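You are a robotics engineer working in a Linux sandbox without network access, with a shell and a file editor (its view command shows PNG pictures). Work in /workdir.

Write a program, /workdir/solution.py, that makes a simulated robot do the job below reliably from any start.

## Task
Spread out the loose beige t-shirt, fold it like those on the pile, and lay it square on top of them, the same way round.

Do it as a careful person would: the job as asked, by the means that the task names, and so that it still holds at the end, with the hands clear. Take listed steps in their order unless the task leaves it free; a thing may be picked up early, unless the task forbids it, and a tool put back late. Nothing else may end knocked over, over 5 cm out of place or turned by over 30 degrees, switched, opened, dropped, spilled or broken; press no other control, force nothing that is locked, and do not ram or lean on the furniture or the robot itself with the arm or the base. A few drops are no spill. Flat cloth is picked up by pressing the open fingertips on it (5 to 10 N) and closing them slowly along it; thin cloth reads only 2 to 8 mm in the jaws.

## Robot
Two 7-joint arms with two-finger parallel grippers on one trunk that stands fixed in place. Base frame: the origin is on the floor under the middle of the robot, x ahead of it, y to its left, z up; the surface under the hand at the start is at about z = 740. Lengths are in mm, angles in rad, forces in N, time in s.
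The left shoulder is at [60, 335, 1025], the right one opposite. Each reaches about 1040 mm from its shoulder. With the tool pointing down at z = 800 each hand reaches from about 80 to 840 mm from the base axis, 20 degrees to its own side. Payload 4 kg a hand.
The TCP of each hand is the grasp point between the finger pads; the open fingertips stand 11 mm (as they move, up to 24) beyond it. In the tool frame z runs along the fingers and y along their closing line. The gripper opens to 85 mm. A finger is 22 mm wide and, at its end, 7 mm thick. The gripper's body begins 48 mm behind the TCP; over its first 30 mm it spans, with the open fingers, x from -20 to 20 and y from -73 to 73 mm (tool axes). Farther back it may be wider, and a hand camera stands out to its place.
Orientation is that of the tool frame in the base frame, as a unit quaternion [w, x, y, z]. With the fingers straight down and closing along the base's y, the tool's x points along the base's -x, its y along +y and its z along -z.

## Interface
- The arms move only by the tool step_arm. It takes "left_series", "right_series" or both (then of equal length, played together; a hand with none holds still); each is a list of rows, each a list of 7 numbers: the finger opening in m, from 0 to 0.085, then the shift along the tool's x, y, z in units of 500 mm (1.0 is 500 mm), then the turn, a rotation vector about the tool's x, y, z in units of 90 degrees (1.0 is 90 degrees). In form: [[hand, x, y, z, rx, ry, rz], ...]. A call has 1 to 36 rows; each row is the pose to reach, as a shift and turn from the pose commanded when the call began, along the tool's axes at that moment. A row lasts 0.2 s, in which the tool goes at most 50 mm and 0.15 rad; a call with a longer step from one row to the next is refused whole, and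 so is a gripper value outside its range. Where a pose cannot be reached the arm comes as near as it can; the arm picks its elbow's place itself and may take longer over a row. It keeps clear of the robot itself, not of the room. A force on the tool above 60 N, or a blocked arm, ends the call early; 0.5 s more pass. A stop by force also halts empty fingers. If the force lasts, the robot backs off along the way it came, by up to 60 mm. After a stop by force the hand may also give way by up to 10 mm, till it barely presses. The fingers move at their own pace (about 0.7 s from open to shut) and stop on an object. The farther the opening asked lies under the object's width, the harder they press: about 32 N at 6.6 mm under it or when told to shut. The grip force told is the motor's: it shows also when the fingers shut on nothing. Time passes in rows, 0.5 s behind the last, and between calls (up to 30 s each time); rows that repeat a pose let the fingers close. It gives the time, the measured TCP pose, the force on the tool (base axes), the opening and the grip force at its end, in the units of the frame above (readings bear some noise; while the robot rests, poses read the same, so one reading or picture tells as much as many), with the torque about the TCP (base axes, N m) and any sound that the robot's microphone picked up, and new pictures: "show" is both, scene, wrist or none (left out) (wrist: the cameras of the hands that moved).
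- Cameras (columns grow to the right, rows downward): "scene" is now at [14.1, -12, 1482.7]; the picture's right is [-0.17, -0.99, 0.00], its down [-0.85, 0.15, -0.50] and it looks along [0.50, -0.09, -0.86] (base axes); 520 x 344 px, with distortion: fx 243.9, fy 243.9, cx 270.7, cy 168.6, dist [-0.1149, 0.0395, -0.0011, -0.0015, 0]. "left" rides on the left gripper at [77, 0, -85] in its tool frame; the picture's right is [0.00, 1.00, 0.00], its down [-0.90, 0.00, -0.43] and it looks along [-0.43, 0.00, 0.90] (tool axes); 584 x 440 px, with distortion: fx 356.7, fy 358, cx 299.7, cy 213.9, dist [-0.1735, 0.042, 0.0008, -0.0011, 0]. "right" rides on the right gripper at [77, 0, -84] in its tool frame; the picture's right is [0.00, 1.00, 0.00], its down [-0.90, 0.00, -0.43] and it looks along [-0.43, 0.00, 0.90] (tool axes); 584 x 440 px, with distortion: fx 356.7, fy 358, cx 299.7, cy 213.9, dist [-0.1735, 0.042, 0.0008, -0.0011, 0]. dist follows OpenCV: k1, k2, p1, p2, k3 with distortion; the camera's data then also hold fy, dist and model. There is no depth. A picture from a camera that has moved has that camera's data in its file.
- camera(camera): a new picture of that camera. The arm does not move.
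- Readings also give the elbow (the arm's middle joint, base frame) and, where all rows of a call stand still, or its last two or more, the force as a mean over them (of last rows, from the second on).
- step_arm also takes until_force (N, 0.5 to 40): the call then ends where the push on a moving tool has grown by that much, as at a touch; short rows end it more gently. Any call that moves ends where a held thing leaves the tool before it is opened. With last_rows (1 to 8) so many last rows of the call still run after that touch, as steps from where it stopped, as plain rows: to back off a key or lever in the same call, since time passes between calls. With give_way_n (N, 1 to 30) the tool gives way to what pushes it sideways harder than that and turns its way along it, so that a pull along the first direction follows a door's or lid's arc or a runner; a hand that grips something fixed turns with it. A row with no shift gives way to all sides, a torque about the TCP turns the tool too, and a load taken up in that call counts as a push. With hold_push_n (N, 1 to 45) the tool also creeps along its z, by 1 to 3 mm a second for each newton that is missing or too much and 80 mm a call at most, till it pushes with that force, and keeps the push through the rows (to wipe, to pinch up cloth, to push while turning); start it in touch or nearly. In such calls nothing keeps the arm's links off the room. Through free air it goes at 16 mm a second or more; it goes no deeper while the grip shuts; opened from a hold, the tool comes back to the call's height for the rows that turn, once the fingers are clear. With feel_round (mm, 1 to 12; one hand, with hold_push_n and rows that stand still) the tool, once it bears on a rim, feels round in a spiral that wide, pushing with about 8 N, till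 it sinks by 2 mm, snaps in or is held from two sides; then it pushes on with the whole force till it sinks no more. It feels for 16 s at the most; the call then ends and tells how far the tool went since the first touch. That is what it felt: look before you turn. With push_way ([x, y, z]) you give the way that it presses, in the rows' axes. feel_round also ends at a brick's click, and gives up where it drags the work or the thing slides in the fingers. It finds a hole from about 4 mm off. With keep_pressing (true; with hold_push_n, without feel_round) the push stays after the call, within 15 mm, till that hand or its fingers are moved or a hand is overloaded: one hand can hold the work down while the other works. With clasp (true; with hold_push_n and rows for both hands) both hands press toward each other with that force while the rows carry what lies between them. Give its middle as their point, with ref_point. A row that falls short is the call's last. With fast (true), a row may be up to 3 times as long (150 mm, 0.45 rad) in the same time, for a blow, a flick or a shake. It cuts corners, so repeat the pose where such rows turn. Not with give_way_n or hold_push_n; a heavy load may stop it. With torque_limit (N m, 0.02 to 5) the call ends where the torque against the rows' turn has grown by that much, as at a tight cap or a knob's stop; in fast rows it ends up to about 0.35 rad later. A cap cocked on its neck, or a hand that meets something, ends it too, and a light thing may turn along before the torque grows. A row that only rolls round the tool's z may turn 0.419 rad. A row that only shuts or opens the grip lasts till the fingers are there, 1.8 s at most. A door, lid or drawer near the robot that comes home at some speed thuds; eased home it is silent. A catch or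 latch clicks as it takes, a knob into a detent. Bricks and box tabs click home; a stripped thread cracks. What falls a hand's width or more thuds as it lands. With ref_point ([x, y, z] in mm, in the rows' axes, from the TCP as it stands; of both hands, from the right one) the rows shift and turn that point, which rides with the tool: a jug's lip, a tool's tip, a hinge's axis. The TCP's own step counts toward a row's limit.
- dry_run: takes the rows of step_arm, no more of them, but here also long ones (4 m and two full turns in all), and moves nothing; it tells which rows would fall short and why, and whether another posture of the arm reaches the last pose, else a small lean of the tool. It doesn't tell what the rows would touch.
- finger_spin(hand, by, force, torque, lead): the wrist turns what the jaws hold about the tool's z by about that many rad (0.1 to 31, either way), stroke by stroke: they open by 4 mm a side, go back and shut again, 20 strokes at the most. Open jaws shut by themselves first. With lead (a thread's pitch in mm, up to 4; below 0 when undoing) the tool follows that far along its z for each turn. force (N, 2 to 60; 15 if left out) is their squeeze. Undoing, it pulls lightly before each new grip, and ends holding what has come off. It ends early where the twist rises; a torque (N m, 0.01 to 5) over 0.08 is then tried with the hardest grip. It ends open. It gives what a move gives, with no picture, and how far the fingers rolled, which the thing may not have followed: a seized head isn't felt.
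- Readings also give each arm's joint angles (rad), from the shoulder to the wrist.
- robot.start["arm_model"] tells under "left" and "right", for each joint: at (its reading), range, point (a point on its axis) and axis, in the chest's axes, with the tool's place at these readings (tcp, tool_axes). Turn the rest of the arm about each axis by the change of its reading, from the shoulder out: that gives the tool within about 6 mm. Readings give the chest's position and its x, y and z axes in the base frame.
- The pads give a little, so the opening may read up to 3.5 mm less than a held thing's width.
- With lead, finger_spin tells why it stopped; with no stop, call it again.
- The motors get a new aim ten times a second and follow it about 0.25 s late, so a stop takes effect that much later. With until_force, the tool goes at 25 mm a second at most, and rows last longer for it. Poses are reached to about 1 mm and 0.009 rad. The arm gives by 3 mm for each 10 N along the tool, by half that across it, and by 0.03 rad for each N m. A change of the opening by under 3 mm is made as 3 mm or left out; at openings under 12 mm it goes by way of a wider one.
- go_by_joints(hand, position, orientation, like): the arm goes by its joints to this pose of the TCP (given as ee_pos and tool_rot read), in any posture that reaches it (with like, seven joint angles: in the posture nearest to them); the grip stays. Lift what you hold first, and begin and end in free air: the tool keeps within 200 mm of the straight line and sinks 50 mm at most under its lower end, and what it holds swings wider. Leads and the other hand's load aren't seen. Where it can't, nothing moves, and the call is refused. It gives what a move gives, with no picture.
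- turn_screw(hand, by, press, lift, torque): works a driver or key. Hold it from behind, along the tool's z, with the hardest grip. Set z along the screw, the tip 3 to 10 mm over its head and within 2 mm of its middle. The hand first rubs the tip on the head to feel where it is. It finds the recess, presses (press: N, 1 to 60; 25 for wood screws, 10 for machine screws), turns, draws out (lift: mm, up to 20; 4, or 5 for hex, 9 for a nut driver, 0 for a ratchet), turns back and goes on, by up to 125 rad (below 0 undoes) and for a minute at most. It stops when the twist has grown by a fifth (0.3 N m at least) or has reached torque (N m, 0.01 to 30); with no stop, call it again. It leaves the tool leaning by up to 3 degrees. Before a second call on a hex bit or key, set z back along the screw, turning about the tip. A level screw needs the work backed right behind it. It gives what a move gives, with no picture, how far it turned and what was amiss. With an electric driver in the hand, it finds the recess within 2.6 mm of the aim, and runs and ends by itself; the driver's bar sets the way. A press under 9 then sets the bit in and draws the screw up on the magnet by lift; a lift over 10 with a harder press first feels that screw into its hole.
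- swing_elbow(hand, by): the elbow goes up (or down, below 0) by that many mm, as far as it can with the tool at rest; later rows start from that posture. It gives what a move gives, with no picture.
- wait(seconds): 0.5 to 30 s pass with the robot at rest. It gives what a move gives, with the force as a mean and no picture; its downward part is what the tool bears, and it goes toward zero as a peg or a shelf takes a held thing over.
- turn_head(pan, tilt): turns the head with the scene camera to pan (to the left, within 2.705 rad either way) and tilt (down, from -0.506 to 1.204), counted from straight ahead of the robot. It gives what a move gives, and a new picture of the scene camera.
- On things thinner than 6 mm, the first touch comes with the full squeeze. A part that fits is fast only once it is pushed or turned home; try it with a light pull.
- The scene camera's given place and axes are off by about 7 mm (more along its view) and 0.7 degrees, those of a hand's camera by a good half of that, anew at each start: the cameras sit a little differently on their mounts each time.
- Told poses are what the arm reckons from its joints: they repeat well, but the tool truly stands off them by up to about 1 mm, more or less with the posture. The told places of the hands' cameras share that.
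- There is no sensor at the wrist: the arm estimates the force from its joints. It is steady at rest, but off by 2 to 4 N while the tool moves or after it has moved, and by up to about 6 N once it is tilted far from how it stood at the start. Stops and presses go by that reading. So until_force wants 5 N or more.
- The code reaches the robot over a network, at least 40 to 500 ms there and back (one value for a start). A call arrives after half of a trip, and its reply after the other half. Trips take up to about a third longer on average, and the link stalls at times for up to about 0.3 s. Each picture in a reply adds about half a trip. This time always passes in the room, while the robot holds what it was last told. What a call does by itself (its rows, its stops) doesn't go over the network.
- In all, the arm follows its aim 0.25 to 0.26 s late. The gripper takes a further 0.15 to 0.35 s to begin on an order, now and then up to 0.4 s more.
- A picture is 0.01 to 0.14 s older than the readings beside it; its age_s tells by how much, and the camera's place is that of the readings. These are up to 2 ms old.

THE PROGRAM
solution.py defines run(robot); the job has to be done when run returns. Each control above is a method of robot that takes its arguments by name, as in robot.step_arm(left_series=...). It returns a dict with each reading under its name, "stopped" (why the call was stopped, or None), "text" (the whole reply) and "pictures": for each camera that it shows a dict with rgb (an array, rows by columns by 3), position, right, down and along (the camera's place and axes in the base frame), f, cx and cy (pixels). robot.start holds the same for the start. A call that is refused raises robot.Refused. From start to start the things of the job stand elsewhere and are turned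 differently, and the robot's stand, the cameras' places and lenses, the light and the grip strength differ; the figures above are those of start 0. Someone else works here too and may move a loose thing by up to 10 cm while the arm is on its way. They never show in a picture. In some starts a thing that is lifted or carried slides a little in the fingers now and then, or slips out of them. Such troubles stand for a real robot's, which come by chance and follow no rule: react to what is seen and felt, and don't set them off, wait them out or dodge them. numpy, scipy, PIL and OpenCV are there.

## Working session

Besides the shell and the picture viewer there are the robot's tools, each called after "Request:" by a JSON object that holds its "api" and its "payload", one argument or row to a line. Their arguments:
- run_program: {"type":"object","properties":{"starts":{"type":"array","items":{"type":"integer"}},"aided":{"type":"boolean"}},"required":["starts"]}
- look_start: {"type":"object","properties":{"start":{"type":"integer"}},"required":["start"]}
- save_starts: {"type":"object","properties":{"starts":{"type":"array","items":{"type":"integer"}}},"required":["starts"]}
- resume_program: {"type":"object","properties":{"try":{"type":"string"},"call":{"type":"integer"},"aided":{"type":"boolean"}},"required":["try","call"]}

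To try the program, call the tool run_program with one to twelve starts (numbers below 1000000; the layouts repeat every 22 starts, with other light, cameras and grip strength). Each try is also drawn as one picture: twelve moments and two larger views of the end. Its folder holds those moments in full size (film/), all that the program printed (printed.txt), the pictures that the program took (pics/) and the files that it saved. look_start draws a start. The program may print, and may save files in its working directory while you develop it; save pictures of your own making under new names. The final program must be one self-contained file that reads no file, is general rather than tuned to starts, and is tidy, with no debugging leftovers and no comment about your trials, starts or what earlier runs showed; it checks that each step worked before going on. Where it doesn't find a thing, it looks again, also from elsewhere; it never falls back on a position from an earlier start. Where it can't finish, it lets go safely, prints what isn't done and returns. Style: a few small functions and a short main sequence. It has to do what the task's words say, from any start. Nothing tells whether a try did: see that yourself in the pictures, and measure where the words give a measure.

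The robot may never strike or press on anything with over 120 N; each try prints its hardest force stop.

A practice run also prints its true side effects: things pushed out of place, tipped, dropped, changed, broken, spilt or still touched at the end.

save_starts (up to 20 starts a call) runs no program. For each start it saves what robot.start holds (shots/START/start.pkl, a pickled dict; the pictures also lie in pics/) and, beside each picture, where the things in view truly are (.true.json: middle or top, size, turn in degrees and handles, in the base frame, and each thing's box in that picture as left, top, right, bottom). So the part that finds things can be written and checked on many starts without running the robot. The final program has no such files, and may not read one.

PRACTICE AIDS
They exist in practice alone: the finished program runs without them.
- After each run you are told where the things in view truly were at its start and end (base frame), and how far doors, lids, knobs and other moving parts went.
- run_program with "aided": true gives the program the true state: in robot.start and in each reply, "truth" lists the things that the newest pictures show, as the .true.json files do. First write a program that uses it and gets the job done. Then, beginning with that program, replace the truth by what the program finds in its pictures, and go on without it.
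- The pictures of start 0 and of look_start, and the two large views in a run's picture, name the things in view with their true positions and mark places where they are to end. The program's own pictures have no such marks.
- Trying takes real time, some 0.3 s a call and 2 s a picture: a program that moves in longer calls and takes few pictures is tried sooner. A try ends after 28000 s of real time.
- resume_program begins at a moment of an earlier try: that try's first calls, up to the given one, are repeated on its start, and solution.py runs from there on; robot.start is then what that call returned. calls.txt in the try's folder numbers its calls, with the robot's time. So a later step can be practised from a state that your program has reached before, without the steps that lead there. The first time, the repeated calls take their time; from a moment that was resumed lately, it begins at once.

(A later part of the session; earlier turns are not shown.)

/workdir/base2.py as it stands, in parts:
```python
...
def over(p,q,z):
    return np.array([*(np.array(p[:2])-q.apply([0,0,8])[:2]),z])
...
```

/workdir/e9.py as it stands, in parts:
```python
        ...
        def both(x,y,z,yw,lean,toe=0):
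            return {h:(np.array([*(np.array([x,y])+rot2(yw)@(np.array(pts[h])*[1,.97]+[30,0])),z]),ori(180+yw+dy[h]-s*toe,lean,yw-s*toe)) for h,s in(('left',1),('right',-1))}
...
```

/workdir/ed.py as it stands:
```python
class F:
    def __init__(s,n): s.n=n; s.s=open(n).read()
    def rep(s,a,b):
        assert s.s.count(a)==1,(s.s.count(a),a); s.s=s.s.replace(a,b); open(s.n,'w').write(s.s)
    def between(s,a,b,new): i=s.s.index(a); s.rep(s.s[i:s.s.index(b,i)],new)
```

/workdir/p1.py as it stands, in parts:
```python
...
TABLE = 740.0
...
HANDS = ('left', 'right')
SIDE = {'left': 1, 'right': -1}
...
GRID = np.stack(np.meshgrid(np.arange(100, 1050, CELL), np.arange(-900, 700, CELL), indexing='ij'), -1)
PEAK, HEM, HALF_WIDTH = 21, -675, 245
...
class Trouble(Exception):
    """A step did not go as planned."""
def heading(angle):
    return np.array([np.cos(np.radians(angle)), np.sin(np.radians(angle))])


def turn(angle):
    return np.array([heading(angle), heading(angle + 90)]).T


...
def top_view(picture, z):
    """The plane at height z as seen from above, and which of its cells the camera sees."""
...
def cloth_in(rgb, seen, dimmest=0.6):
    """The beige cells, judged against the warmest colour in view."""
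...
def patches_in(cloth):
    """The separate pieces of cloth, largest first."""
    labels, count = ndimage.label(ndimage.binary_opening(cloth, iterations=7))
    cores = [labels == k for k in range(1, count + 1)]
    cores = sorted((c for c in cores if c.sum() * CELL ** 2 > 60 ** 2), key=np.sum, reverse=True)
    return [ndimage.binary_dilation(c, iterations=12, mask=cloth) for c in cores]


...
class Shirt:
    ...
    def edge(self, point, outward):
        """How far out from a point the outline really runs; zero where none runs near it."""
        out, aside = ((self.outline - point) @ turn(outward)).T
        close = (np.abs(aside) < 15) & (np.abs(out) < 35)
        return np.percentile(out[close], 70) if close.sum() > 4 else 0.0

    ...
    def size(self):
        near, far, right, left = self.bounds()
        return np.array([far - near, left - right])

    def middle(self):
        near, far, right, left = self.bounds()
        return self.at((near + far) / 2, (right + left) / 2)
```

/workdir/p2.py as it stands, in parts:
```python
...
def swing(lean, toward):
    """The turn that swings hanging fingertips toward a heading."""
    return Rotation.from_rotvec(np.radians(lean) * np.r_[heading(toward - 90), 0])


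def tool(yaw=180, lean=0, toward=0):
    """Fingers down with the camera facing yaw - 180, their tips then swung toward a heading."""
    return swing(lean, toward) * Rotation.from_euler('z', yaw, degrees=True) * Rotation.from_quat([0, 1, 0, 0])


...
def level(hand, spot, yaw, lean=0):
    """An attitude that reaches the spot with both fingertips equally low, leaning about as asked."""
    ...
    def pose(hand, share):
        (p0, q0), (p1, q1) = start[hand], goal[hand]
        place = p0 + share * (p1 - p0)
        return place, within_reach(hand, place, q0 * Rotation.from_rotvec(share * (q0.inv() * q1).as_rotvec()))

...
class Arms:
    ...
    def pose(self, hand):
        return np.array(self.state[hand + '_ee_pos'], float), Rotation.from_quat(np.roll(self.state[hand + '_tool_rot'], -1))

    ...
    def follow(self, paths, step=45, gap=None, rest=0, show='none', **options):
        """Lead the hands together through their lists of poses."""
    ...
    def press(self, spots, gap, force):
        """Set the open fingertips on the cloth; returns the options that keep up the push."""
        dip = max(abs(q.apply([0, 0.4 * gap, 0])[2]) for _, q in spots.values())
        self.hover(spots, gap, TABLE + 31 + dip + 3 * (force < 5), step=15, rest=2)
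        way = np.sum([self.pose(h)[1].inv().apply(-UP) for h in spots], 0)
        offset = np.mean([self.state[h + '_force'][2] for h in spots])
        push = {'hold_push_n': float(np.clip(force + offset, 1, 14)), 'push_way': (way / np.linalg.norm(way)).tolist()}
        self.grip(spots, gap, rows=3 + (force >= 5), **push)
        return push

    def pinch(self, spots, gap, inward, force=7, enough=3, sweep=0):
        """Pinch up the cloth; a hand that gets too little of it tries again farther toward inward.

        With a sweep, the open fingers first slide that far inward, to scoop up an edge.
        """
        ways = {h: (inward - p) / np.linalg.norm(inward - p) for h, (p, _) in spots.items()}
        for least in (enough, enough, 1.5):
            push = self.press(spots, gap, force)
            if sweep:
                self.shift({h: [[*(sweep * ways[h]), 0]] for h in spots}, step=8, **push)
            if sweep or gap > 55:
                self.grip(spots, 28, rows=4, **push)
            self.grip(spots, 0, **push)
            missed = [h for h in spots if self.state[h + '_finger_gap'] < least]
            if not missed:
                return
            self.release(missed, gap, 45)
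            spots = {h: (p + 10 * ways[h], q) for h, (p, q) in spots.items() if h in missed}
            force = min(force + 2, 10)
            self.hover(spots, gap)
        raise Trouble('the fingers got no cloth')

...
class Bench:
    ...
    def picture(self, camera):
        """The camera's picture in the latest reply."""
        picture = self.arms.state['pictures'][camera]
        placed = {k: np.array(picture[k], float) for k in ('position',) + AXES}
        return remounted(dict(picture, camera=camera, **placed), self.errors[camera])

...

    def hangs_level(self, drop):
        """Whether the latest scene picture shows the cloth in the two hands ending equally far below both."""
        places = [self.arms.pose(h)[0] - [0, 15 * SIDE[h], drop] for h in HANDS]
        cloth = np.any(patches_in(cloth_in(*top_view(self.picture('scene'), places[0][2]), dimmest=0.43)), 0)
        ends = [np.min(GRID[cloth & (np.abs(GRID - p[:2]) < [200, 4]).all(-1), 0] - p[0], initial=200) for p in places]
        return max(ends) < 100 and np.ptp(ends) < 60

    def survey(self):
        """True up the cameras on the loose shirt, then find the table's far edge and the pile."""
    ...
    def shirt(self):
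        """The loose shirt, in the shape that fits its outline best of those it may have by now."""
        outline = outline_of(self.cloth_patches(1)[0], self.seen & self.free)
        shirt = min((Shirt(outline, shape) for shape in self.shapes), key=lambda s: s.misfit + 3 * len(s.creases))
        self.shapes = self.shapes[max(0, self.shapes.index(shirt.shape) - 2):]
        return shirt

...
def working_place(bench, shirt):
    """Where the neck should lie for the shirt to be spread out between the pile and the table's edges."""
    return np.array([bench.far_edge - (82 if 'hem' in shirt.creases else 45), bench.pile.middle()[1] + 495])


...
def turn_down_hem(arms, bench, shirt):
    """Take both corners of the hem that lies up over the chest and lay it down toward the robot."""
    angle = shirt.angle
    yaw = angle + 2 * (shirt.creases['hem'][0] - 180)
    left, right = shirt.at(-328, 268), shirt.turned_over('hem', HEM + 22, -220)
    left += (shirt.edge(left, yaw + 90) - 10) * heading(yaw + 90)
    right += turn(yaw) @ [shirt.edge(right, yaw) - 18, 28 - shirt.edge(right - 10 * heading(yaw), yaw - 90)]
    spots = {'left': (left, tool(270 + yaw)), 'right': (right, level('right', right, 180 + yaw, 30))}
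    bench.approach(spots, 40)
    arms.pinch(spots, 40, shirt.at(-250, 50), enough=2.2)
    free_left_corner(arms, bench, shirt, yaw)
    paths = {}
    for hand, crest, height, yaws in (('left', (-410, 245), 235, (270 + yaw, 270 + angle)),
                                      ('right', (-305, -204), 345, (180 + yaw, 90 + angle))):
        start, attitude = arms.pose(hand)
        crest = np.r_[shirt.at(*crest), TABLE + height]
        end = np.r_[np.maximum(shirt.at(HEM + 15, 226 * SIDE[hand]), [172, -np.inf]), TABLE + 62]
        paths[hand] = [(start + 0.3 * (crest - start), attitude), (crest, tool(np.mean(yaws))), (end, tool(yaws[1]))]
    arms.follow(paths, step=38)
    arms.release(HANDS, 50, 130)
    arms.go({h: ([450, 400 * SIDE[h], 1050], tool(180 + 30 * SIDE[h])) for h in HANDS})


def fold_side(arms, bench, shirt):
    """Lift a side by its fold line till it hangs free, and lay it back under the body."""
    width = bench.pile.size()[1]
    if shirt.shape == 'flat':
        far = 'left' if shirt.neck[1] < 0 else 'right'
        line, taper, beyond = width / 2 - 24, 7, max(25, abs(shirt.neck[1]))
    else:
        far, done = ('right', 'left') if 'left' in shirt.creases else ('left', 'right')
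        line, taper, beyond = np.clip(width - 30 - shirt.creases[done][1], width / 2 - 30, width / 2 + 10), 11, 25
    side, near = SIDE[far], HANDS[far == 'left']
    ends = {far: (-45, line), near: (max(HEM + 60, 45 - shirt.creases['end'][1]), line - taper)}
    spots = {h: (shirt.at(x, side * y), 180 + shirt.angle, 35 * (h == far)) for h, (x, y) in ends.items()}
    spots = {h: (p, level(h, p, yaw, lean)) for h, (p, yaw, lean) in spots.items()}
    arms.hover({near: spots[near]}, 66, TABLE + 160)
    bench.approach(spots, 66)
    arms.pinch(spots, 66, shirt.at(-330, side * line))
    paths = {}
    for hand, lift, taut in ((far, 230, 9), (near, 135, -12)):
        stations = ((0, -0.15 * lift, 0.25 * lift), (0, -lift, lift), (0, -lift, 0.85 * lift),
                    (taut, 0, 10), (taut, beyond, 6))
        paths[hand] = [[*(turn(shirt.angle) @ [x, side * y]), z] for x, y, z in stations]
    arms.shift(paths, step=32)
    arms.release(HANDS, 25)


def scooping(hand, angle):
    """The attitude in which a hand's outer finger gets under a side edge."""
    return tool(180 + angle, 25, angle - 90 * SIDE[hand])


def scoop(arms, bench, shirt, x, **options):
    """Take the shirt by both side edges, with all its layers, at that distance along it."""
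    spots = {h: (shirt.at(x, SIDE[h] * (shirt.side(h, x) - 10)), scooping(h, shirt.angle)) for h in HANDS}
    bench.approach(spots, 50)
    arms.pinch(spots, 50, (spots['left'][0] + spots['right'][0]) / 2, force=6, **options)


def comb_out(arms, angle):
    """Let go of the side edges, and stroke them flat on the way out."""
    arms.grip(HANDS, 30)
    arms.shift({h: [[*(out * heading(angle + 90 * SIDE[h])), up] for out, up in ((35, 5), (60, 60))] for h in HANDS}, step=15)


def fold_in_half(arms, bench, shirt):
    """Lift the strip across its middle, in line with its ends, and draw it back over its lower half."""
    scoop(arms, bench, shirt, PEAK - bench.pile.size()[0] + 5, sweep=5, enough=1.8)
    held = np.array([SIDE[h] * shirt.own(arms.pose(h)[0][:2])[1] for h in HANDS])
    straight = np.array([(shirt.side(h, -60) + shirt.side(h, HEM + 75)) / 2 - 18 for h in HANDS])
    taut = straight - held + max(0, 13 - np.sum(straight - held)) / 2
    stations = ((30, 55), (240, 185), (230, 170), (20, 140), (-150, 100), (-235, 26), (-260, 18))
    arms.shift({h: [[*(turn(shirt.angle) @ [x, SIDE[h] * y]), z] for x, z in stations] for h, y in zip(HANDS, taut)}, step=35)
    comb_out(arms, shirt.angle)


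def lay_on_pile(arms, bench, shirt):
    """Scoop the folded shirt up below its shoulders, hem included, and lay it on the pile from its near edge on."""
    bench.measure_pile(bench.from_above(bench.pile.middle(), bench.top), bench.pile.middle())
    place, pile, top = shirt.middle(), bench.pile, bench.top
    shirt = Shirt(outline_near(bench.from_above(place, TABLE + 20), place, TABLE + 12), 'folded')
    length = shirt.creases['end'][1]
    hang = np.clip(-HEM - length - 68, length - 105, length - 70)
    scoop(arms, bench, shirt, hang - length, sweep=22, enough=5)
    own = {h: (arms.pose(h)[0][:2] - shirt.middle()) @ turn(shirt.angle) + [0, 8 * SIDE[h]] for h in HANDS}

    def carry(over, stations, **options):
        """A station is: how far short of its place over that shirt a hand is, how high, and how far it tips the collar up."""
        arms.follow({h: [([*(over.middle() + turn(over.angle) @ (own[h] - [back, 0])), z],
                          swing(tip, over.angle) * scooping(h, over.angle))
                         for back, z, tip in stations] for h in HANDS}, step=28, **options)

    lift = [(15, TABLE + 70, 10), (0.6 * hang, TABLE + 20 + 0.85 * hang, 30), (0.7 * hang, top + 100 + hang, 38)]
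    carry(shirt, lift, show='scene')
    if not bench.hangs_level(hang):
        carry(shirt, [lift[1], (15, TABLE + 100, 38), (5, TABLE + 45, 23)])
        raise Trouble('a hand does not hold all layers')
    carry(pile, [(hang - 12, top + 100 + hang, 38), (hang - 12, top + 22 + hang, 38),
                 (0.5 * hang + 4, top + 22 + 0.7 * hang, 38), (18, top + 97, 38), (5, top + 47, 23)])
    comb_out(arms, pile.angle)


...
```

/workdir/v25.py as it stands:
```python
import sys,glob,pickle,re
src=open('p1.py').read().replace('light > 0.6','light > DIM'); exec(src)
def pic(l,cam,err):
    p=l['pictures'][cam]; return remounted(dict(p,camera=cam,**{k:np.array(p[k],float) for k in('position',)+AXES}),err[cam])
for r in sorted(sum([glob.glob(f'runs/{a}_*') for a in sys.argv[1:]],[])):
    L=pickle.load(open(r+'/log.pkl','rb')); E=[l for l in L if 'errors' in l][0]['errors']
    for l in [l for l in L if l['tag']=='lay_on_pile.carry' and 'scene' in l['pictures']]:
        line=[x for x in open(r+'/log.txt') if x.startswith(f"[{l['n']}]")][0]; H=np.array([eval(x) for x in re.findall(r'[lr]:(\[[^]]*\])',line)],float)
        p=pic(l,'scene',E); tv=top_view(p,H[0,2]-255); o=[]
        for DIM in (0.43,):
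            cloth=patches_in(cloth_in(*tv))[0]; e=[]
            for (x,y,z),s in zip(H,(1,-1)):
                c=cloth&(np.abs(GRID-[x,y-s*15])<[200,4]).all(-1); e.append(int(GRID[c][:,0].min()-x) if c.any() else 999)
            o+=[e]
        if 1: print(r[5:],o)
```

```bash
cd /workdir && for f in runs/021_*/log.txt runs/02[3-6]_*/log.txt; do echo $f; grep -A1 "SEE folded\|SEE strip" $f | cut -c1-150 | grep -v '^--'; done | head -90; python - <<'E'
import pickle,glob
L=pickle.load(open(glob.glob('runs/021_*')[0]+'/log.pkl','rb'))
for l in L:
    if l['tag']=='folded':
        for t in l['truth']: print(t)
        break
E
```

```text
runs/021_start44/log.txt
runs/021_start45/log.txt
runs/021_start46/log.txt
SEE strip 3.7 [867.3 -15.7] 0.1 {'left': 141, 'right': 128, 'end': 675} far 900.0 top 772.0 pile [ 419.1 -493.3] [360.3 279.6] 0.8
   truth [[195, 62, 742], [218, -31, 742], [753, 45, 748], [745, -61, 741]] [863.0, -15.0, 742.0] 0.51 770.0
SEE folded 4.7 [654.1 -19.7] -0.5 {'left': 149, 'right': 132, 'end': 350} far 900.0 top 772.0 pile [ 419.1 -493.3] [360.3 279.6] 0.8
   truth [[618, 65, 748], [609, -52, 744], [549, 51, 757], [541, -54, 750]] [652.0, -18.0, 742.0] 0.28 778.0
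runs/021_start47/log.txt
runs/021_start48/log.txt
runs/021_start49/log.txt
SEE strip 3.6 [867.3 -12.5] -0.4 {'left': 141, 'right': 126, 'end': 665} far 900.0 top 768.0 pile [ 419.5 -493.6] [360.9 280.1] 0.8
   truth [[197, 67, 742], [255, -31, 747], [786, 30, 755], [745, -58, 742]] [861.0, -10.0, 742.0] 0.5 773.0
SEE folded 4.7 [651.3  -6. ] -0.9 {'left': 148, 'right': 149, 'end': 342} far 900.0 top 768.0 pile [ 419.5 -493.6] [360.9 280.1] 0.8
   truth [[598, 114, 742], [594, -55, 745], [574, 38, 772], [542, -51, 748]] [650.0, -7.0, 742.0] 0.29 792.0
runs/021_start53/log.txt
runs/021_start55/log.txt
runs/021_start57/log.txt
runs/021_start59/log.txt
runs/023_start24/log.txt
SEE folded 4.8 [647.2 -13.2] 0.2 {'left': 147, 'right': 142, 'end': 341} far 898.0 top 768.0 pile [ 422.  -492.2] [359.5 280.5] 0.8
   truth [[604, 69, 746], [598, -58, 751], [560, 45, 765], [527, -59, 754]] [646.0, -11.0, 742.0] 0.29 776.0
runs/024_start31/log.txt
SEE folded 4.7 [640.   20.2] 2.0 {'left': 138, 'right': 146, 'end': 340} far 896.0 top 768.0 pile [ 419.7 -391.6] [357.1 278.7] 0.5
   truth [[591, 76, 750], [599, -48, 745], [552, 76, 758], [551, -15, 765]] [642.0, 22.0, 742.0] 0.29 784.0
runs/025_start24/log.txt
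SEE folded 4.9 [647.4 -12.2] 0.3 {'left': 147, 'right': 143, 'end': 341} far 898.0 top 768.0 pile [ 422.7 -492.1] [360.2 280.5] 0.8
   truth [[604, 69, 746], [598, -58, 751], [560, 45, 765], [527, -59, 754]] [646.0, -11.0, 742.0] 0.29 776.0
runs/026_start31/log.txt
SEE folded 4.8 [640.1  20.1] 2.1 {'left': 138, 'right': 145, 'end': 340} far 896.0 top 768.0 pile [ 419.5 -391.8] [358.  278.8] 0.4
   truth [[591, 76, 750], [599, -48, 745], [552, 76, 758], [551, -15, 765]] [642.0, 22.0, 742.0] 0.29 784.0
```

```bash
cd /workdir && cat > v27.py <<'E'
# grip gaps through the folding steps
import re,glob,sys
for run in sys.argv[1:]:
  for r in sorted(glob.glob(f'runs/{int(run):03d}_*'),key=lambda s:int(s.split('start')[-1])):
    L=[l for l in open(r+'/log.txt') if l[0]=='[']; out=[]
    for i,l in enumerate(L):
        tag=l.split()[1]; g=[float(x) for x in re.findall(r' g([\d.]+)',l)]
        if tag in('fold_side.shift','fold_in_half.shift') or (tag=='lay_on_pile.carry' and 'carry' not in L[i-1]) or tag=='turn_down_hem' and g[0]<20:
            g0=[float(x) for x in re.findall(r' g([\d.]+)',L[i-1])]
            n=0;j=i-1
            while 'pinch' in L[j].split()[1]:
                n+='release.grip' in L[j]; j-=1
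            out.append(f"{tag[:9]:9s}{'*'*n:2s}{g0[0]:4.1f}/{g0[1]:4.1f}>{g[0]:4.1f}/{g[1]:4.1f}")
    print(r.split('start')[-1],' | '.join(out))
E
python v27.py 33 34 35
```

```text
132 turn_down   4.0/ 3.5> 4.0/ 3.2 | fold_side   3.5/ 4.0> 3.5/ 4.0 | fold_side   3.5/ 3.5> 3.5/ 3.5 | fold_in_h   3.5/ 3.5> 3.5/ 3.5 | lay_on_pi   8.5/ 8.5> 7.5/ 7.5
133 turn_down   4.4/ 3.6> 4.0/ 3.6 | fold_side   8.0/ 3.6> 3.6/ 4.0 | fold_side   4.4/ 3.6> 4.0/ 3.6 | fold_in_h   3.6/ 3.6> 3.6/ 3.2 | lay_on_pi   9.2/ 9.2> 8.8/ 8.4
134 turn_down   4.7/ 3.5> 4.7/ 3.5 | fold_side   4.7/ 5.1> 5.1/ 4.7 | fold_side   3.5/ 4.7> 3.9/ 4.7 | fold_in_h   3.9/ 4.3> 3.9/ 4.3 | lay_on_pi   7.4/11.3> 7.0/10.5
135 turn_down   5.6/ 3.2> 5.2/ 2.8 | fold_side   4.1/ 3.2> 4.1/ 3.2 | fold_side   4.1/ 3.6> 4.1/ 3.6 | fold_in_h** 2.4/ 3.6> 2.4/ 3.6 | lay_on_pi   6.0/ 7.6> 5.2/ 7.1
136 turn_down   3.1/ 4.0> 3.1/ 4.0 | fold_side   3.6/ 4.0> 3.6/ 4.0 | fold_side   4.4/ 4.0> 4.4/ 4.0 | fold_in_h   3.6/ 3.6> 3.1/ 3.6 | lay_on_pi   8.4/ 8.8> 8.0/ 8.0
137 turn_down   3.7/ 3.7> 3.7/ 3.1 | fold_side   4.1/ 5.1> 4.1/ 5.1 | fold_side   4.1/ 5.4> 3.7/ 4.1 | fold_in_h   3.7/ 3.7> 3.7/ 3.7 | lay_on_pi   9.2/10.5> 8.8/ 9.5
138 turn_down   4.4/ 4.0> 4.4/ 3.6 | fold_side   4.4/ 4.0> 4.4/ 4.0 | fold_side   3.6/ 4.0> 3.6/ 4.0 | fold_in_h   3.2/ 4.4> 3.2/ 4.0 | lay_on_pi   9.6/10.4> 8.4/ 9.6
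139 turn_down   4.4/ 3.6> 4.4/ 3.6 | fold_side   3.9/ 4.4> 3.9/ 4.4 | fold_side   3.9/ 3.6> 4.4/ 3.6 | fold_in_h   3.6/ 7.3> 3.6/ 3.6 | lay_on_pi  10.4/ 7.5> 9.6/ 7.3
140 turn_down   4.8/ 2.0> 4.4/ 2.0 | fold_side   4.0/ 3.6> 4.0/ 3.6 | fold_side   5.2/ 4.0> 5.2/ 4.0 | fold_in_h   3.6/ 4.0> 3.6/ 4.0 | lay_on_pi  10.8/ 9.2> 9.2/ 8.8
141 turn_down   5.2/ 4.0> 4.8/ 2.4 | fold_side   6.4/ 4.4> 6.8/ 4.4 | fold_side   4.4/ 4.4> 4.4/ 4.0 | fold_in_h   4.0/ 4.4> 3.6/ 4.0 | lay_on_pi  11.2/ 8.8>10.4/ 7.2
142 turn_down   3.9/ 3.1> 3.9/ 3.1 | fold_side   3.9/ 3.1> 3.9/ 3.1 | fold_side   3.9/ 3.6> 3.6/ 3.6 | fold_in_h   3.6/ 3.6> 3.1/ 3.1 | lay_on_pi*  8.1/ 7.5> 7.5/ 6.8
143 turn_down   3.1/ 2.7> 3.1/ 2.7 | fold_side   3.7/ 3.1> 3.7/ 3.1 | fold_side   3.1/ 4.1> 3.1/ 4.1 | fold_in_h*  3.7/ 3.7> 3.1/ 3.1 | lay_on_pi   9.2/ 6.1> 8.8/ 6.1 | lay_on_pi   5.1/ 6.5> 4.8/ 6.5
144 turn_down   5.2/ 4.0> 4.8/ 3.6 | fold_side*  4.0/ 6.3> 4.0/ 6.3 | fold_side   3.6/ 3.6> 3.6/ 3.6 | fold_in_h   3.6/ 4.0> 3.6/ 3.6 | lay_on_pi   9.7/ 9.2> 8.4/ 8.0
145 turn_down   4.0/ 3.6> 4.0/ 3.1 | fold_side   4.0/ 5.7> 3.6/ 3.6 | fold_side   4.4/ 4.4> 4.0/ 4.4 | fold_in_h   2.7/ 4.0> 2.7/ 4.0 | lay_on_pi   8.8/10.5> 8.4/ 9.2
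146 turn_down   3.6/ 4.0> 3.6/ 4.0 | fold_side   4.4/ 4.4> 4.4/ 4.4 | fold_side   4.8/ 7.2> 4.8/ 4.0 | fold_in_h   4.4/ 3.6> 4.0/ 3.6 | lay_on_pi   8.8/10.4> 8.0/10.0
147 turn_down   5.1/ 3.5> 4.3/ 3.2 | fold_side   4.1/ 4.3> 4.1/ 4.1 | fold_side   4.3/ 3.5> 4.1/ 3.5 | fold_in_h   4.1/ 3.5> 4.1/ 3.5 | lay_on_pi   9.2/ 9.7> 8.4/ 8.9
148 turn_down   3.9/ 3.7> 3.7/ 3.7 | fold_side   6.9/ 5.3> 3.9/ 3.2 | fold_side   6.4/ 3.7> 3.9/ 3.7 | fold_in_h   3.2/ 3.7> 3.2/ 3.2 | lay_on_pi   8.1/ 9.2> 7.6/ 8.5
149 turn_down   4.8/ 3.5> 4.5/ 3.2 | fold_side   4.5/ 4.0> 3.5/ 4.0 | fold_side   3.5/ 4.0> 3.5/ 3.5 | fold_in_h   3.5/ 5.2> 3.5/ 4.5 | lay_on_pi   8.5/ 9.5> 8.0/ 8.5 | lay_on_pi   8.5/ 9.2> 7.5/ 8.5
150 turn_down   4.0/ 4.0> 4.0/ 3.6 | fold_side   3.6/ 7.2> 3.6/ 3.2 | fold_side   6.8/ 4.0> 6.8/ 3.6 | fold_in_h   3.6/ 4.0> 3.6/ 4.0 | lay_on_pi   8.3/ 9.4> 7.2/ 8.3
151 turn_down   3.6/ 4.1> 2.7/ 3.6 | fold_side   4.4/ 4.4> 4.4/ 4.8 | fold_side   6.8/ 4.1> 6.8/ 4.1 | fold_in_h   4.4/ 4.1> 4.1/ 3.6 | lay_on_pi   9.2/ 8.3> 8.3/ 8.0
152 turn_down   3.6/ 3.6> 3.6/ 3.6 | fold_side   3.6/ 4.0> 3.6/ 4.0 | fold_side   3.3/ 4.3> 3.3/ 4.3 | fold_in_h   3.6/ 2.0> 3.3/ 2.0 | lay_on_pi  11.2/ 6.3>10.9/ 5.9
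153 turn_down   5.2/ 2.0> 3.2/ 2.0 | fold_side   4.1/ 4.3> 4.1/ 4.3 | fold_side   4.1/ 4.1> 4.1/ 4.1 | fold_in_h   3.6/ 3.6> 3.6/ 3.6 | lay_on_pi  10.4/ 8.8> 9.2/ 8.4
154 turn_down   4.3/ 4.7> 4.3/ 3.9 | fold_side   5.5/ 4.7> 4.3/ 4.7 | fold_side   5.1/ 3.9> 5.1/ 3.9 | fold_in_h   4.7/ 3.9> 4.3/ 3.5 | lay_on_pi  10.5/ 9.8>10.1/ 8.6
165 turn_down   3.2/ 2.9> 3.2/ 2.9 | fold_side   4.3/ 3.6> 4.3/ 3.6 | fold_side   4.7/ 3.6> 4.7/ 3.6 | fold_in_h   6.5/ 4.3> 4.7/ 3.6 | lay_on_pi  13.0/11.5>11.2/10.4
176 turn_down*  4.0/ 3.7> 4.0/ 3.1 | fold_side   4.3/ 3.7> 4.3/ 3.7 | fold_side   4.7/ 4.0> 3.7/ 4.0 | fold_in_h   3.7/ 4.0> 3.7/ 3.7 | lay_on_pi   8.1/ 8.4> 7.8/ 8.1
177 turn_down   4.1/ 4.3> 4.1/ 3.6 | fold_side   4.3/ 4.1> 4.3/ 4.1 | fold_side   4.8/ 3.6> 4.8/ 3.6 | fold_in_h   3.6/ 3.6> 3.6/ 3.6 | lay_on_pi   9.2/10.4> 8.4/ 9.2
178 turn_down   4.6/ 3.4> 4.2/ 3.4 | fold_side   6.1/ 4.2> 6.1/ 4.2 | fold_side   3.4/ 4.2> 3.0/ 4.2 | fold_in_h   3.4/ 4.2> 3.4/ 4.2 | lay_on_pi  10.3/ 8.0> 9.5/ 7.2
179 turn_down   4.1/ 4.4> 4.1/ 4.1 | fold_side   5.1/ 7.1> 5.1/ 6.8 | fold_side   4.1/ 4.1> 4.4/ 4.1 | fold_in_h   2.4/ 3.7> 2.4/ 3.7 | lay_on_pi   8.8/10.5> 7.1/ 9.5
180 turn_down   4.8/ 3.2> 4.5/ 3.2 | fold_side   6.1/ 5.1> 4.5/ 5.1 | fold_side   3.5/ 3.5> 4.0/ 3.5 | fold_in_h   4.0/ 3.5> 4.0/ 3.5 | lay_on_pi   6.1/ 8.0> 4.8/ 7.7
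181 turn_down   3.6/ 4.0> 3.6/ 3.6 | fold_side   4.8/ 4.4> 4.8/ 4.8 | fold_side   4.4/ 4.0> 4.0/ 4.0 | fold_in_h   3.6/ 4.0> 3.6/ 3.6 | lay_on_pi  10.8/ 7.5> 9.2/ 7.2
182 turn_down   4.8/ 2.3> 4.8/ 2.3 | fold_side   6.0/ 3.6> 4.4/ 3.6 | fold_side   4.8/ 3.6> 4.8/ 3.6 | fold_in_h   2.9/ 2.9> 2.0/ 2.3 | lay_on_pi** 6.0/ 6.0> 5.6/ 5.6
183 turn_down   7.1/ 4.8> 6.5/ 0.0
184 turn_down   3.6/ 2.3> 3.6/ 2.3 | fold_side   3.6/ 4.3> 3.6/ 4.3 | fold_side   6.3/ 5.0> 6.3/ 5.3 | fold_in_h   3.6/ 3.6> 3.6/ 3.6 | lay_on_pi   7.6/ 7.9> 7.3/ 7.9
185 turn_down   4.0/ 3.2> 4.0/ 2.8 | fold_side   3.6/ 4.4> 3.2/ 4.4 | fold_side   4.8/ 3.6> 5.2/ 4.0 | fold_in_h   3.6/ 3.6> 3.6/ 3.6 | lay_on_pi   8.8/ 8.8> 8.4/ 7.6
186 turn_down   5.1/ 3.2> 4.8/ 3.2 | fold_side   5.1/ 3.5> 5.1/ 3.5 | fold_side   4.5/ 4.0> 4.5/ 4.0 | fold_in_h   3.5/ 3.5> 3.5/ 3.2 | lay_on_pi   9.1/ 8.3> 8.0/ 7.7
187 turn_down   3.1/ 3.6> 3.1/ 3.1 | fold_side   4.1/ 4.3> 4.1/ 4.8 | fold_side   4.1/ 3.6> 4.1/ 3.6 | fold_in_h   3.6/ 5.5> 3.6/ 3.6 | lay_on_pi   8.9/ 9.1> 8.4/ 8.9 | lay_on_pi   8.4/ 8.9> 7.9/ 8.4
```

```bash
cd /workdir && cat > e36.py <<'E'
from ed import F
f=F('p2.py')
f.rep("rows=3 + (force >= 5), **push)","rows=7 if force >= 5 else 3, **push)")
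f.between("    def pinch(self","            push = self.press(spots, gap, force)",'''    def pinch(self, spots, gap, inward, force=7, enough=3, sweep=0, aside=0):
        """Pinch up the cloth; a hand that gets too little of it tries again, farther inward and aside.

        With a sweep, the open fingers first slide that far inward, to scoop up an edge.
        """
        ways = {h: (inward - p) / np.linalg.norm(inward - p) for h, (p, _) in spots.items()}
        for least in (enough, enough, 1.5):
''')
f.rep("(p + 10 * ways[h], q)","(p + 10 * ways[h] + aside, q)")
f.rep('''    def hangs_level(self, drop):
        """Whether the latest scene picture shows the cloth in the two hands ending equally far below both."""
        places = [self.arms.pose(h)[0] - [0, 15 * SIDE[h], drop] for h in HANDS]
        cloth = np.any(patches_in(cloth_in(*top_view(self.picture('scene'), places[0][2]), dimmest=0.43)), 0)
        ends = [np.min(GRID[cloth & (np.abs(GRID - p[:2]) < [200, 4]).all(-1), 0] - p[0], initial=200) for p in places]
        return max(ends) < 100 and np.ptp(ends) < 60

''','')
f.rep("(82 if 'hem' in shirt.creases else 45)","(87 if 'hem' in shirt.creases else 45)")
f.rep("""    spots = {'left': (left, tool(270 + yaw)), 'right': (right, level('right', right, 180 + yaw, 30))}""",
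"""    right[0] = min(right[0], bench.far_edge - 40)                  # keep the hand off the wall
    spots = {'left': (left, tool(270 + yaw)), 'right': (right, level('right', right, 180 + yaw, 40))}""")
f.rep("width / 2 - 24, 7, max","width / 2 - 24, 5, max")
f.rep("width / 2 + 10), 11, 25","width / 2 + 10), 9, 25")
f.rep("PEAK - bench.pile.size()[0] + 5,","PEAK - bench.pile.size()[0] + 9,")
f.between("    hang = np.clip(-HEM","    comb_out(arms, pile.angle)",'''    x = np.clip(-HEM - 2 * length - 76, -108, -70)
    scoop(arms, bench, shirt, x, sweep=22, enough=6.8, aside=-20 * heading(shirt.angle))
    own = {h: (arms.pose(h)[0][:2] - shirt.middle()) @ turn(shirt.angle) + [0, 8 * SIDE[h]] for h in HANDS}

    def carry(over, stations):
        """A station is: how far short of its place over that shirt a hand is, how high, and how far it tips the collar up."""
        arms.follow({h: [([*(over.middle() + turn(over.angle) @ (own[h] - [back, 0])), z],
                          swing(tip, over.angle) * scooping(h, over.angle))
                         for back, z, tip in stations(own[h][0] + shirt.size()[0] / 2)] for h in HANDS}, step=28, show='scene')

    carry(shirt, lambda hang: [(15, TABLE + 70, 10), (0.6 * hang, TABLE + 20 + 0.85 * hang, 30), (0.7 * hang, top + 100 + hang, 38)])
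    carry(pile, lambda hang: [(hang - 12, top + 100 + hang, 38), (hang - 12, top + 22 + hang, 38),
                              (0.5 * hang + 4, top + 22 + 0.7 * hang, 38), (18, top + 97, 38), (5, top + 47, 23)])
''')
E
grep -n "hangs_level" v25.py | head -3; cat mock.py | head -60; grep -h "layers" runs/03*/printed.txt runs/027*/printed.txt | sort | uniq -c; grep -l "layers" runs/03*/printed.txt runs/027*/printed.txt
```

```text
# kinematic stand-in: checks row limits and python errors; draws its pictures from logged scene pictures
import pickle,sys,os,numpy as np,cv2
from scipy.spatial.transform import Rotation as R
import lib
ld=lambda r:[l for l in pickle.load(open(f'/workdir/runs/{r}/log.pkl','rb')) if l['pictures']]
A=ld('016_start5'); B=ld('018_start5'); sc=lambda L,t,i=0:[l for l in L if l['tag']==t and 'scene' in l['pictures']][i]['pictures']['scene']
SEQ=[sc(A,'head')]*3+[sc(A,'dragged'),sc(A,'sleeve'),sc(A,'unfolded'),sc(A,'spread'),sc(A,'folded'),sc(A,'folded',1),sc(B,'half'),sc(B,'end')]
W=[l for l in A if 'right' in l['pictures']][0]['pictures']['right']
class Robot:
    class Refused(Exception): pass
    def __init__(s):
        s.p={'left':np.array([524,146,994.]),'right':np.array([464,-282,1026.])}; s.q={h:R.from_quat([0,1,0,0]) for h in s.p}; s.g={h:85 for h in s.p}; s.i=-1; s.t=0; s.start=s.o([])
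    def wrist(s,h):
        q=s.q[h]; P=dict(W,position=s.p[h]+q.apply([77,0,-85]),right=q.apply([0,1,0]),down=q.apply([-.903,0,-.43]),along=q.apply([-.43,0,.903]),dist=[0]*5)
        v,u=np.mgrid[:440,:584]; d=((u-P['cx'])/P['f'])[...,None]*P['right']+((v-P['cy'])/P['fy'])[...,None]*P['down']+P['along']
        z=768 if s.p[h][1]<-300 else 746; X=P['position']+d*((z-P['position'][2])/np.minimum(d[...,2:],-.01)); S=SEQ[s.i]; a,b=lib.project(S,X)
        return dict(P,rgb=cv2.remap(S['rgb'],a.astype('f4'),b.astype('f4'),cv2.INTER_LINEAR))
    def o(s,cams):
        o={'t':round(s.t,1),'text':'','stopped':None,'pictures':{c:SEQ[s.i] if c=='scene' else s.wrist(c) for c in cams}}
        for h in s.p: o|={h+'_ee_pos':s.p[h].tolist(),h+'_tool_rot':np.roll(s.q[h].as_quat(),1).tolist(),h+'_force':[0,0,0],h+'_finger_gap':s.g[h]}
        return o
    def step_arm(s,show='none',**kw):
        import json; json.dumps(kw); H=[h for h in s.p if h+'_series' in kw]; assert len({len(kw[h+'_series']) for h in H})==1
        for h in H:
            rows=np.array(kw[h+'_series'],float); assert 1<=len(rows)<=36 and (rows[:,0]>=0).all() and (rows[:,0]<=.085).all()
            X=np.vstack([[0,0,0],rows[:,1:4]*500]); Q=R.from_rotvec(np.vstack([[0,0,0],rows[:,4:]*np.pi/2]))
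            assert np.linalg.norm(np.diff(X,axis=0),axis=1).max()<=50 and (Q[:-1].inv()*Q[1:]).magnitude().max()<=.15,('long row',h)
            s.p[h]=s.p[h]+s.q[h].apply(X[-1]); s.q[h]=s.q[h]*Q[-1]; s.g[h]=rows[-1,0]*1000 or (4 if 'hold_push_n' in kw or s.g[h]==4 else 0)
        s.t+=.2*len(rows)+.6
        return s.o({'none':[],'scene':['scene'],'wrist':H,'both':['scene']+H}[show])
    def go_by_joints(s,hand,position,orientation,like): s.p[hand]=np.array(position); s.q[hand]=R.from_quat(np.roll(orientation,-1)); return s.o([])
    def turn_head(s,pan,tilt): s.i=min(s.i+1,len(SEQ)-1); return s.o(['scene'])
    def camera(s,camera): return {'pictures':s.o([camera])['pictures']}
os.makedirs('/tmp/m',exist_ok=True); os.chdir('/tmp/m'); sys.path.insert(0,'/workdir')
import solution; solution.run(Robot())
     14 lay_on_pile: a hand does not hold all layers; looking again
runs/033_start143/printed.txt
runs/034_start149/printed.txt
runs/035_start187/printed.txt
runs/027_start56/printed.txt
runs/027_start69/printed.txt
runs/027_start87/printed.txt
```

```bash
cd /workdir && grep -H "left the tool" runs/*/log.txt | sed 's/J\[[^]]*\]//g' | cut -c1-230 | awk -F'stopped' '{print $1, substr($2,1,26)}'; grep -l "moved\|lie still" runs/*/printed.txt; ls runs/035_start183; cat runs/035_start183/printed.txt
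```

```text
runs/008_start0/log.txt:[7] pinch t=34.0 real=66 l:[486, 246, 769] F[1.0, -0.2, 0.6] g5.2 r:[681, -132, 766] F[-2.0, 1.0, 1.2] g3.7   in row 7 (right hand): th
runs/011_start0/log.txt:[21] slack t=64.6 real=14 l:[692, 193, 805] F[0.0, 1.2, 1.8] g50.0 r:[893, -182, 776] F[2.3, -2.3, 0.0] g0.0   in row 4 (right hand): th
runs/011_start3/log.txt:[21] slack t=58.4 real=14 l:[694, 295, 805] F[-0.1, 0.1, 0.9] g50.0 r:[889, -90, 777] F[-1.2, -2.2, -1.3] g0.0   in row 4 (right hand): th
runs/015_start11/log.txt:[30] peel t=77.7 real=2 l:[579, 307, 829] F[0, 0, 0] g35.3 j-2.1 r:[763, -106, 925] F[1, 1, 1] g0.0 j-0.1   in row 3 (left hand): the
runs/016_start0/log.txt:[66] lift t=192.2 real=26 l:[565, 1, 833] F[0, 0, 0] g0.0 j1.5 r:[568, -221, 832] F[-1, 0, -3] g5.9 j-2.1   in row 3 (left hand): the
runs/016_start9/log.txt:[54] fold t=141.9 real=21 l:[228, -51, 790] F[0, -3, 1] g0.0 j-1.5 r:[799, -19, 809] F[-2, 0, 0] g4.9 j-1.1   in row 3 (left hand): the
runs/022_start33/log.txt:[111] lay_on_pile.pinch.grip t=279.2 real=27 l:[591, 102, 774] F[-2, -5, 4] g5.3  r:[596, -147, 775] F[-1, 4, 0] g5.3    in row 1 (left hand): the
runs/035_start183/log.txt:[55] turn_down_hem t=129.2 real=47 l:[388, 213, 952] F[2, 0, 1] g6.5  r:[501, -232, 1056] F[0, 0, 1] g0.0    in row 14 (right hand): t
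runs/021_start44/printed.txt
runs/021_start45/printed.txt
runs/021_start47/printed.txt
runs/021_start48/printed.txt
runs/021_start49/printed.txt
runs/021_start53/printed.txt
runs/021_start55/printed.txt
runs/021_start57/printed.txt
runs/021_start59/printed.txt
calls.txt
film
film.png
log.pkl
log.txt
pics
printed.txt
solution.py
turn_down_hem: stopped in row 14 (right hand): the held thing left the tool; the commanded pose is now the measured one; looking again
turn_down_hem: the corner of the hem is not to be seen; looking again
Not done: the shirt lies in a shape that I cannot work from
```

```bash
cd /workdir && python - <<'E'
s=open('e36.py').read()
i=s.index("    carry(shirt, lambda hang: [(15")
s=s[:i]+'''    def lifting(hang):
        return [(15, TABLE + 70, 10), (0.6 * hang, TABLE + 20 + 0.85 * hang, 30), (0.7 * hang, top + 100 + hang, 38)]

    def laying(hang, z=top):
        return [(hang - 12, z + 100 + hang, 38), (hang - 12, z + 22 + hang, 38),
                (0.5 * hang + 4, z + 22 + 0.7 * hang, 38), (18, z + 97, 38), (5, z + 47, 23)]

    taken = arms.held()
    carry(shirt, lifting)
    if (arms.held() < 0.62 * taken).any():
        carry(shirt, lambda hang: laying(hang, TABLE)[2:])
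        raise Trouble('a hand has lost some of the layers')
    carry(pile, laying)
\'\'\')
f.rep("""    def call(self, series""","""    def held(self):
        return np.array([self.state[h + '_finger_gap'] for h in HANDS])

    def call(self, series""")
'''
open('e36.py','w').write(s)
E
python e36.py && sed -n '/^def lay_on_pile/,/^def check_pile/p' p2.py && cat p1.py p2.py dbg.py > solution.py && python mock.py; tail -5 /tmp/m/log.txt | cut -c1-200; grep -c . /tmp/m/log.txt; grep CRASH -A12 /tmp/m/log.txt
```

```text
def lay_on_pile(arms, bench, shirt):
    """Scoop the folded shirt up below its shoulders, hem included, and lay it on the pile from its near edge on."""
    bench.measure_pile(bench.from_above(bench.pile.middle(), bench.top), bench.pile.middle())
    place, pile, top = shirt.middle(), bench.pile, bench.top
    shirt = Shirt(outline_near(bench.from_above(place, TABLE + 20), place, TABLE + 12), 'folded')
    length = shirt.creases['end'][1]
    x = np.clip(-HEM - 2 * length - 76, -108, -70)
    scoop(arms, bench, shirt, x, sweep=22, enough=6.8, aside=-20 * heading(shirt.angle))
    own = {h: (arms.pose(h)[0][:2] - shirt.middle()) @ turn(shirt.angle) + [0, 8 * SIDE[h]] for h in HANDS}

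    def carry(over, stations):
        """A station is: how far short of its place over that shirt a hand is, how high, and how far it tips the collar up."""
        arms.follow({h: [([*(over.middle() + turn(over.angle) @ (own[h] - [back, 0])), z],
                          swing(tip, over.angle) * scooping(h, over.angle))
                         for back, z, tip in stations(own[h][0] + shirt.size()[0] / 2)] for h in HANDS}, step=28, show='scene')

    def lifting(hang):
        return [(15, TABLE + 70, 10), (0.6 * hang, TABLE + 20 + 0.85 * hang, 30), (0.7 * hang, top + 100 + hang, 38)]

    def laying(hang, z=top):
        return [(hang - 12, z + 100 + hang, 38), (hang - 12, z + 22 + hang, 38),
                (0.5 * hang + 4, z + 22 + 0.7 * hang, 38), (18, z + 97, 38), (5, z + 47, 23)]

    taken = arms.held()
    carry(shirt, lifting)
    if (arms.held() < 0.62 * taken).any():
        carry(shirt, lambda hang: laying(hang, TABLE)[2:])
        raise Trouble('a hand has lost some of the layers')
    carry(pile, laying)
    comb_out(arms, pile.angle)


def check_pile(arms, bench):
[142] check_pile.from_above t=231.6 real=0 l:[560, 480, 1120] F[0, 0, 0] g30.0 J[0, 0, 0, 0] r:[362, -497, 1288] F[0, 0, 0] g0 J[0, 0, 0, 0] 
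[143] let_go.release.grip t=232.4 real=0 l:[560, 480, 1120] F[0, 0, 0] g30.0 J[0, 0, 0, 0] r:[362, -497, 1288] F[0, 0, 0] g40.0 J[0, 0, 0, 0] 
[144] let_go.release.shift t=233.4 real=0 l:[560, 480, 1120] F[0, 0, 0] g30.0 J[0, 0, 0, 0] r:[362, -497, 1348] F[0, 0, 0] g40.0 J[0, 0, 0, 0] 
[145] let_go.park t=235.6 real=0 l:[560, 480, 1120] F[0, 0, 0] g30.0 J[0, 0, 0, 0] r:[560, -480, 1120] F[0, 0, 0] g40.0 J[0, 0, 0, 0] 
[146] let_go.park.unfurl t=235.6 real=0 l:[560, 480, 1120] F[0, 0, 0] g30.0 J[0, 0, 0, 0] r:[560, -480, 1120] F[0, 0, 0] g40.0 J[0, 0, 0, 0] 
153
```

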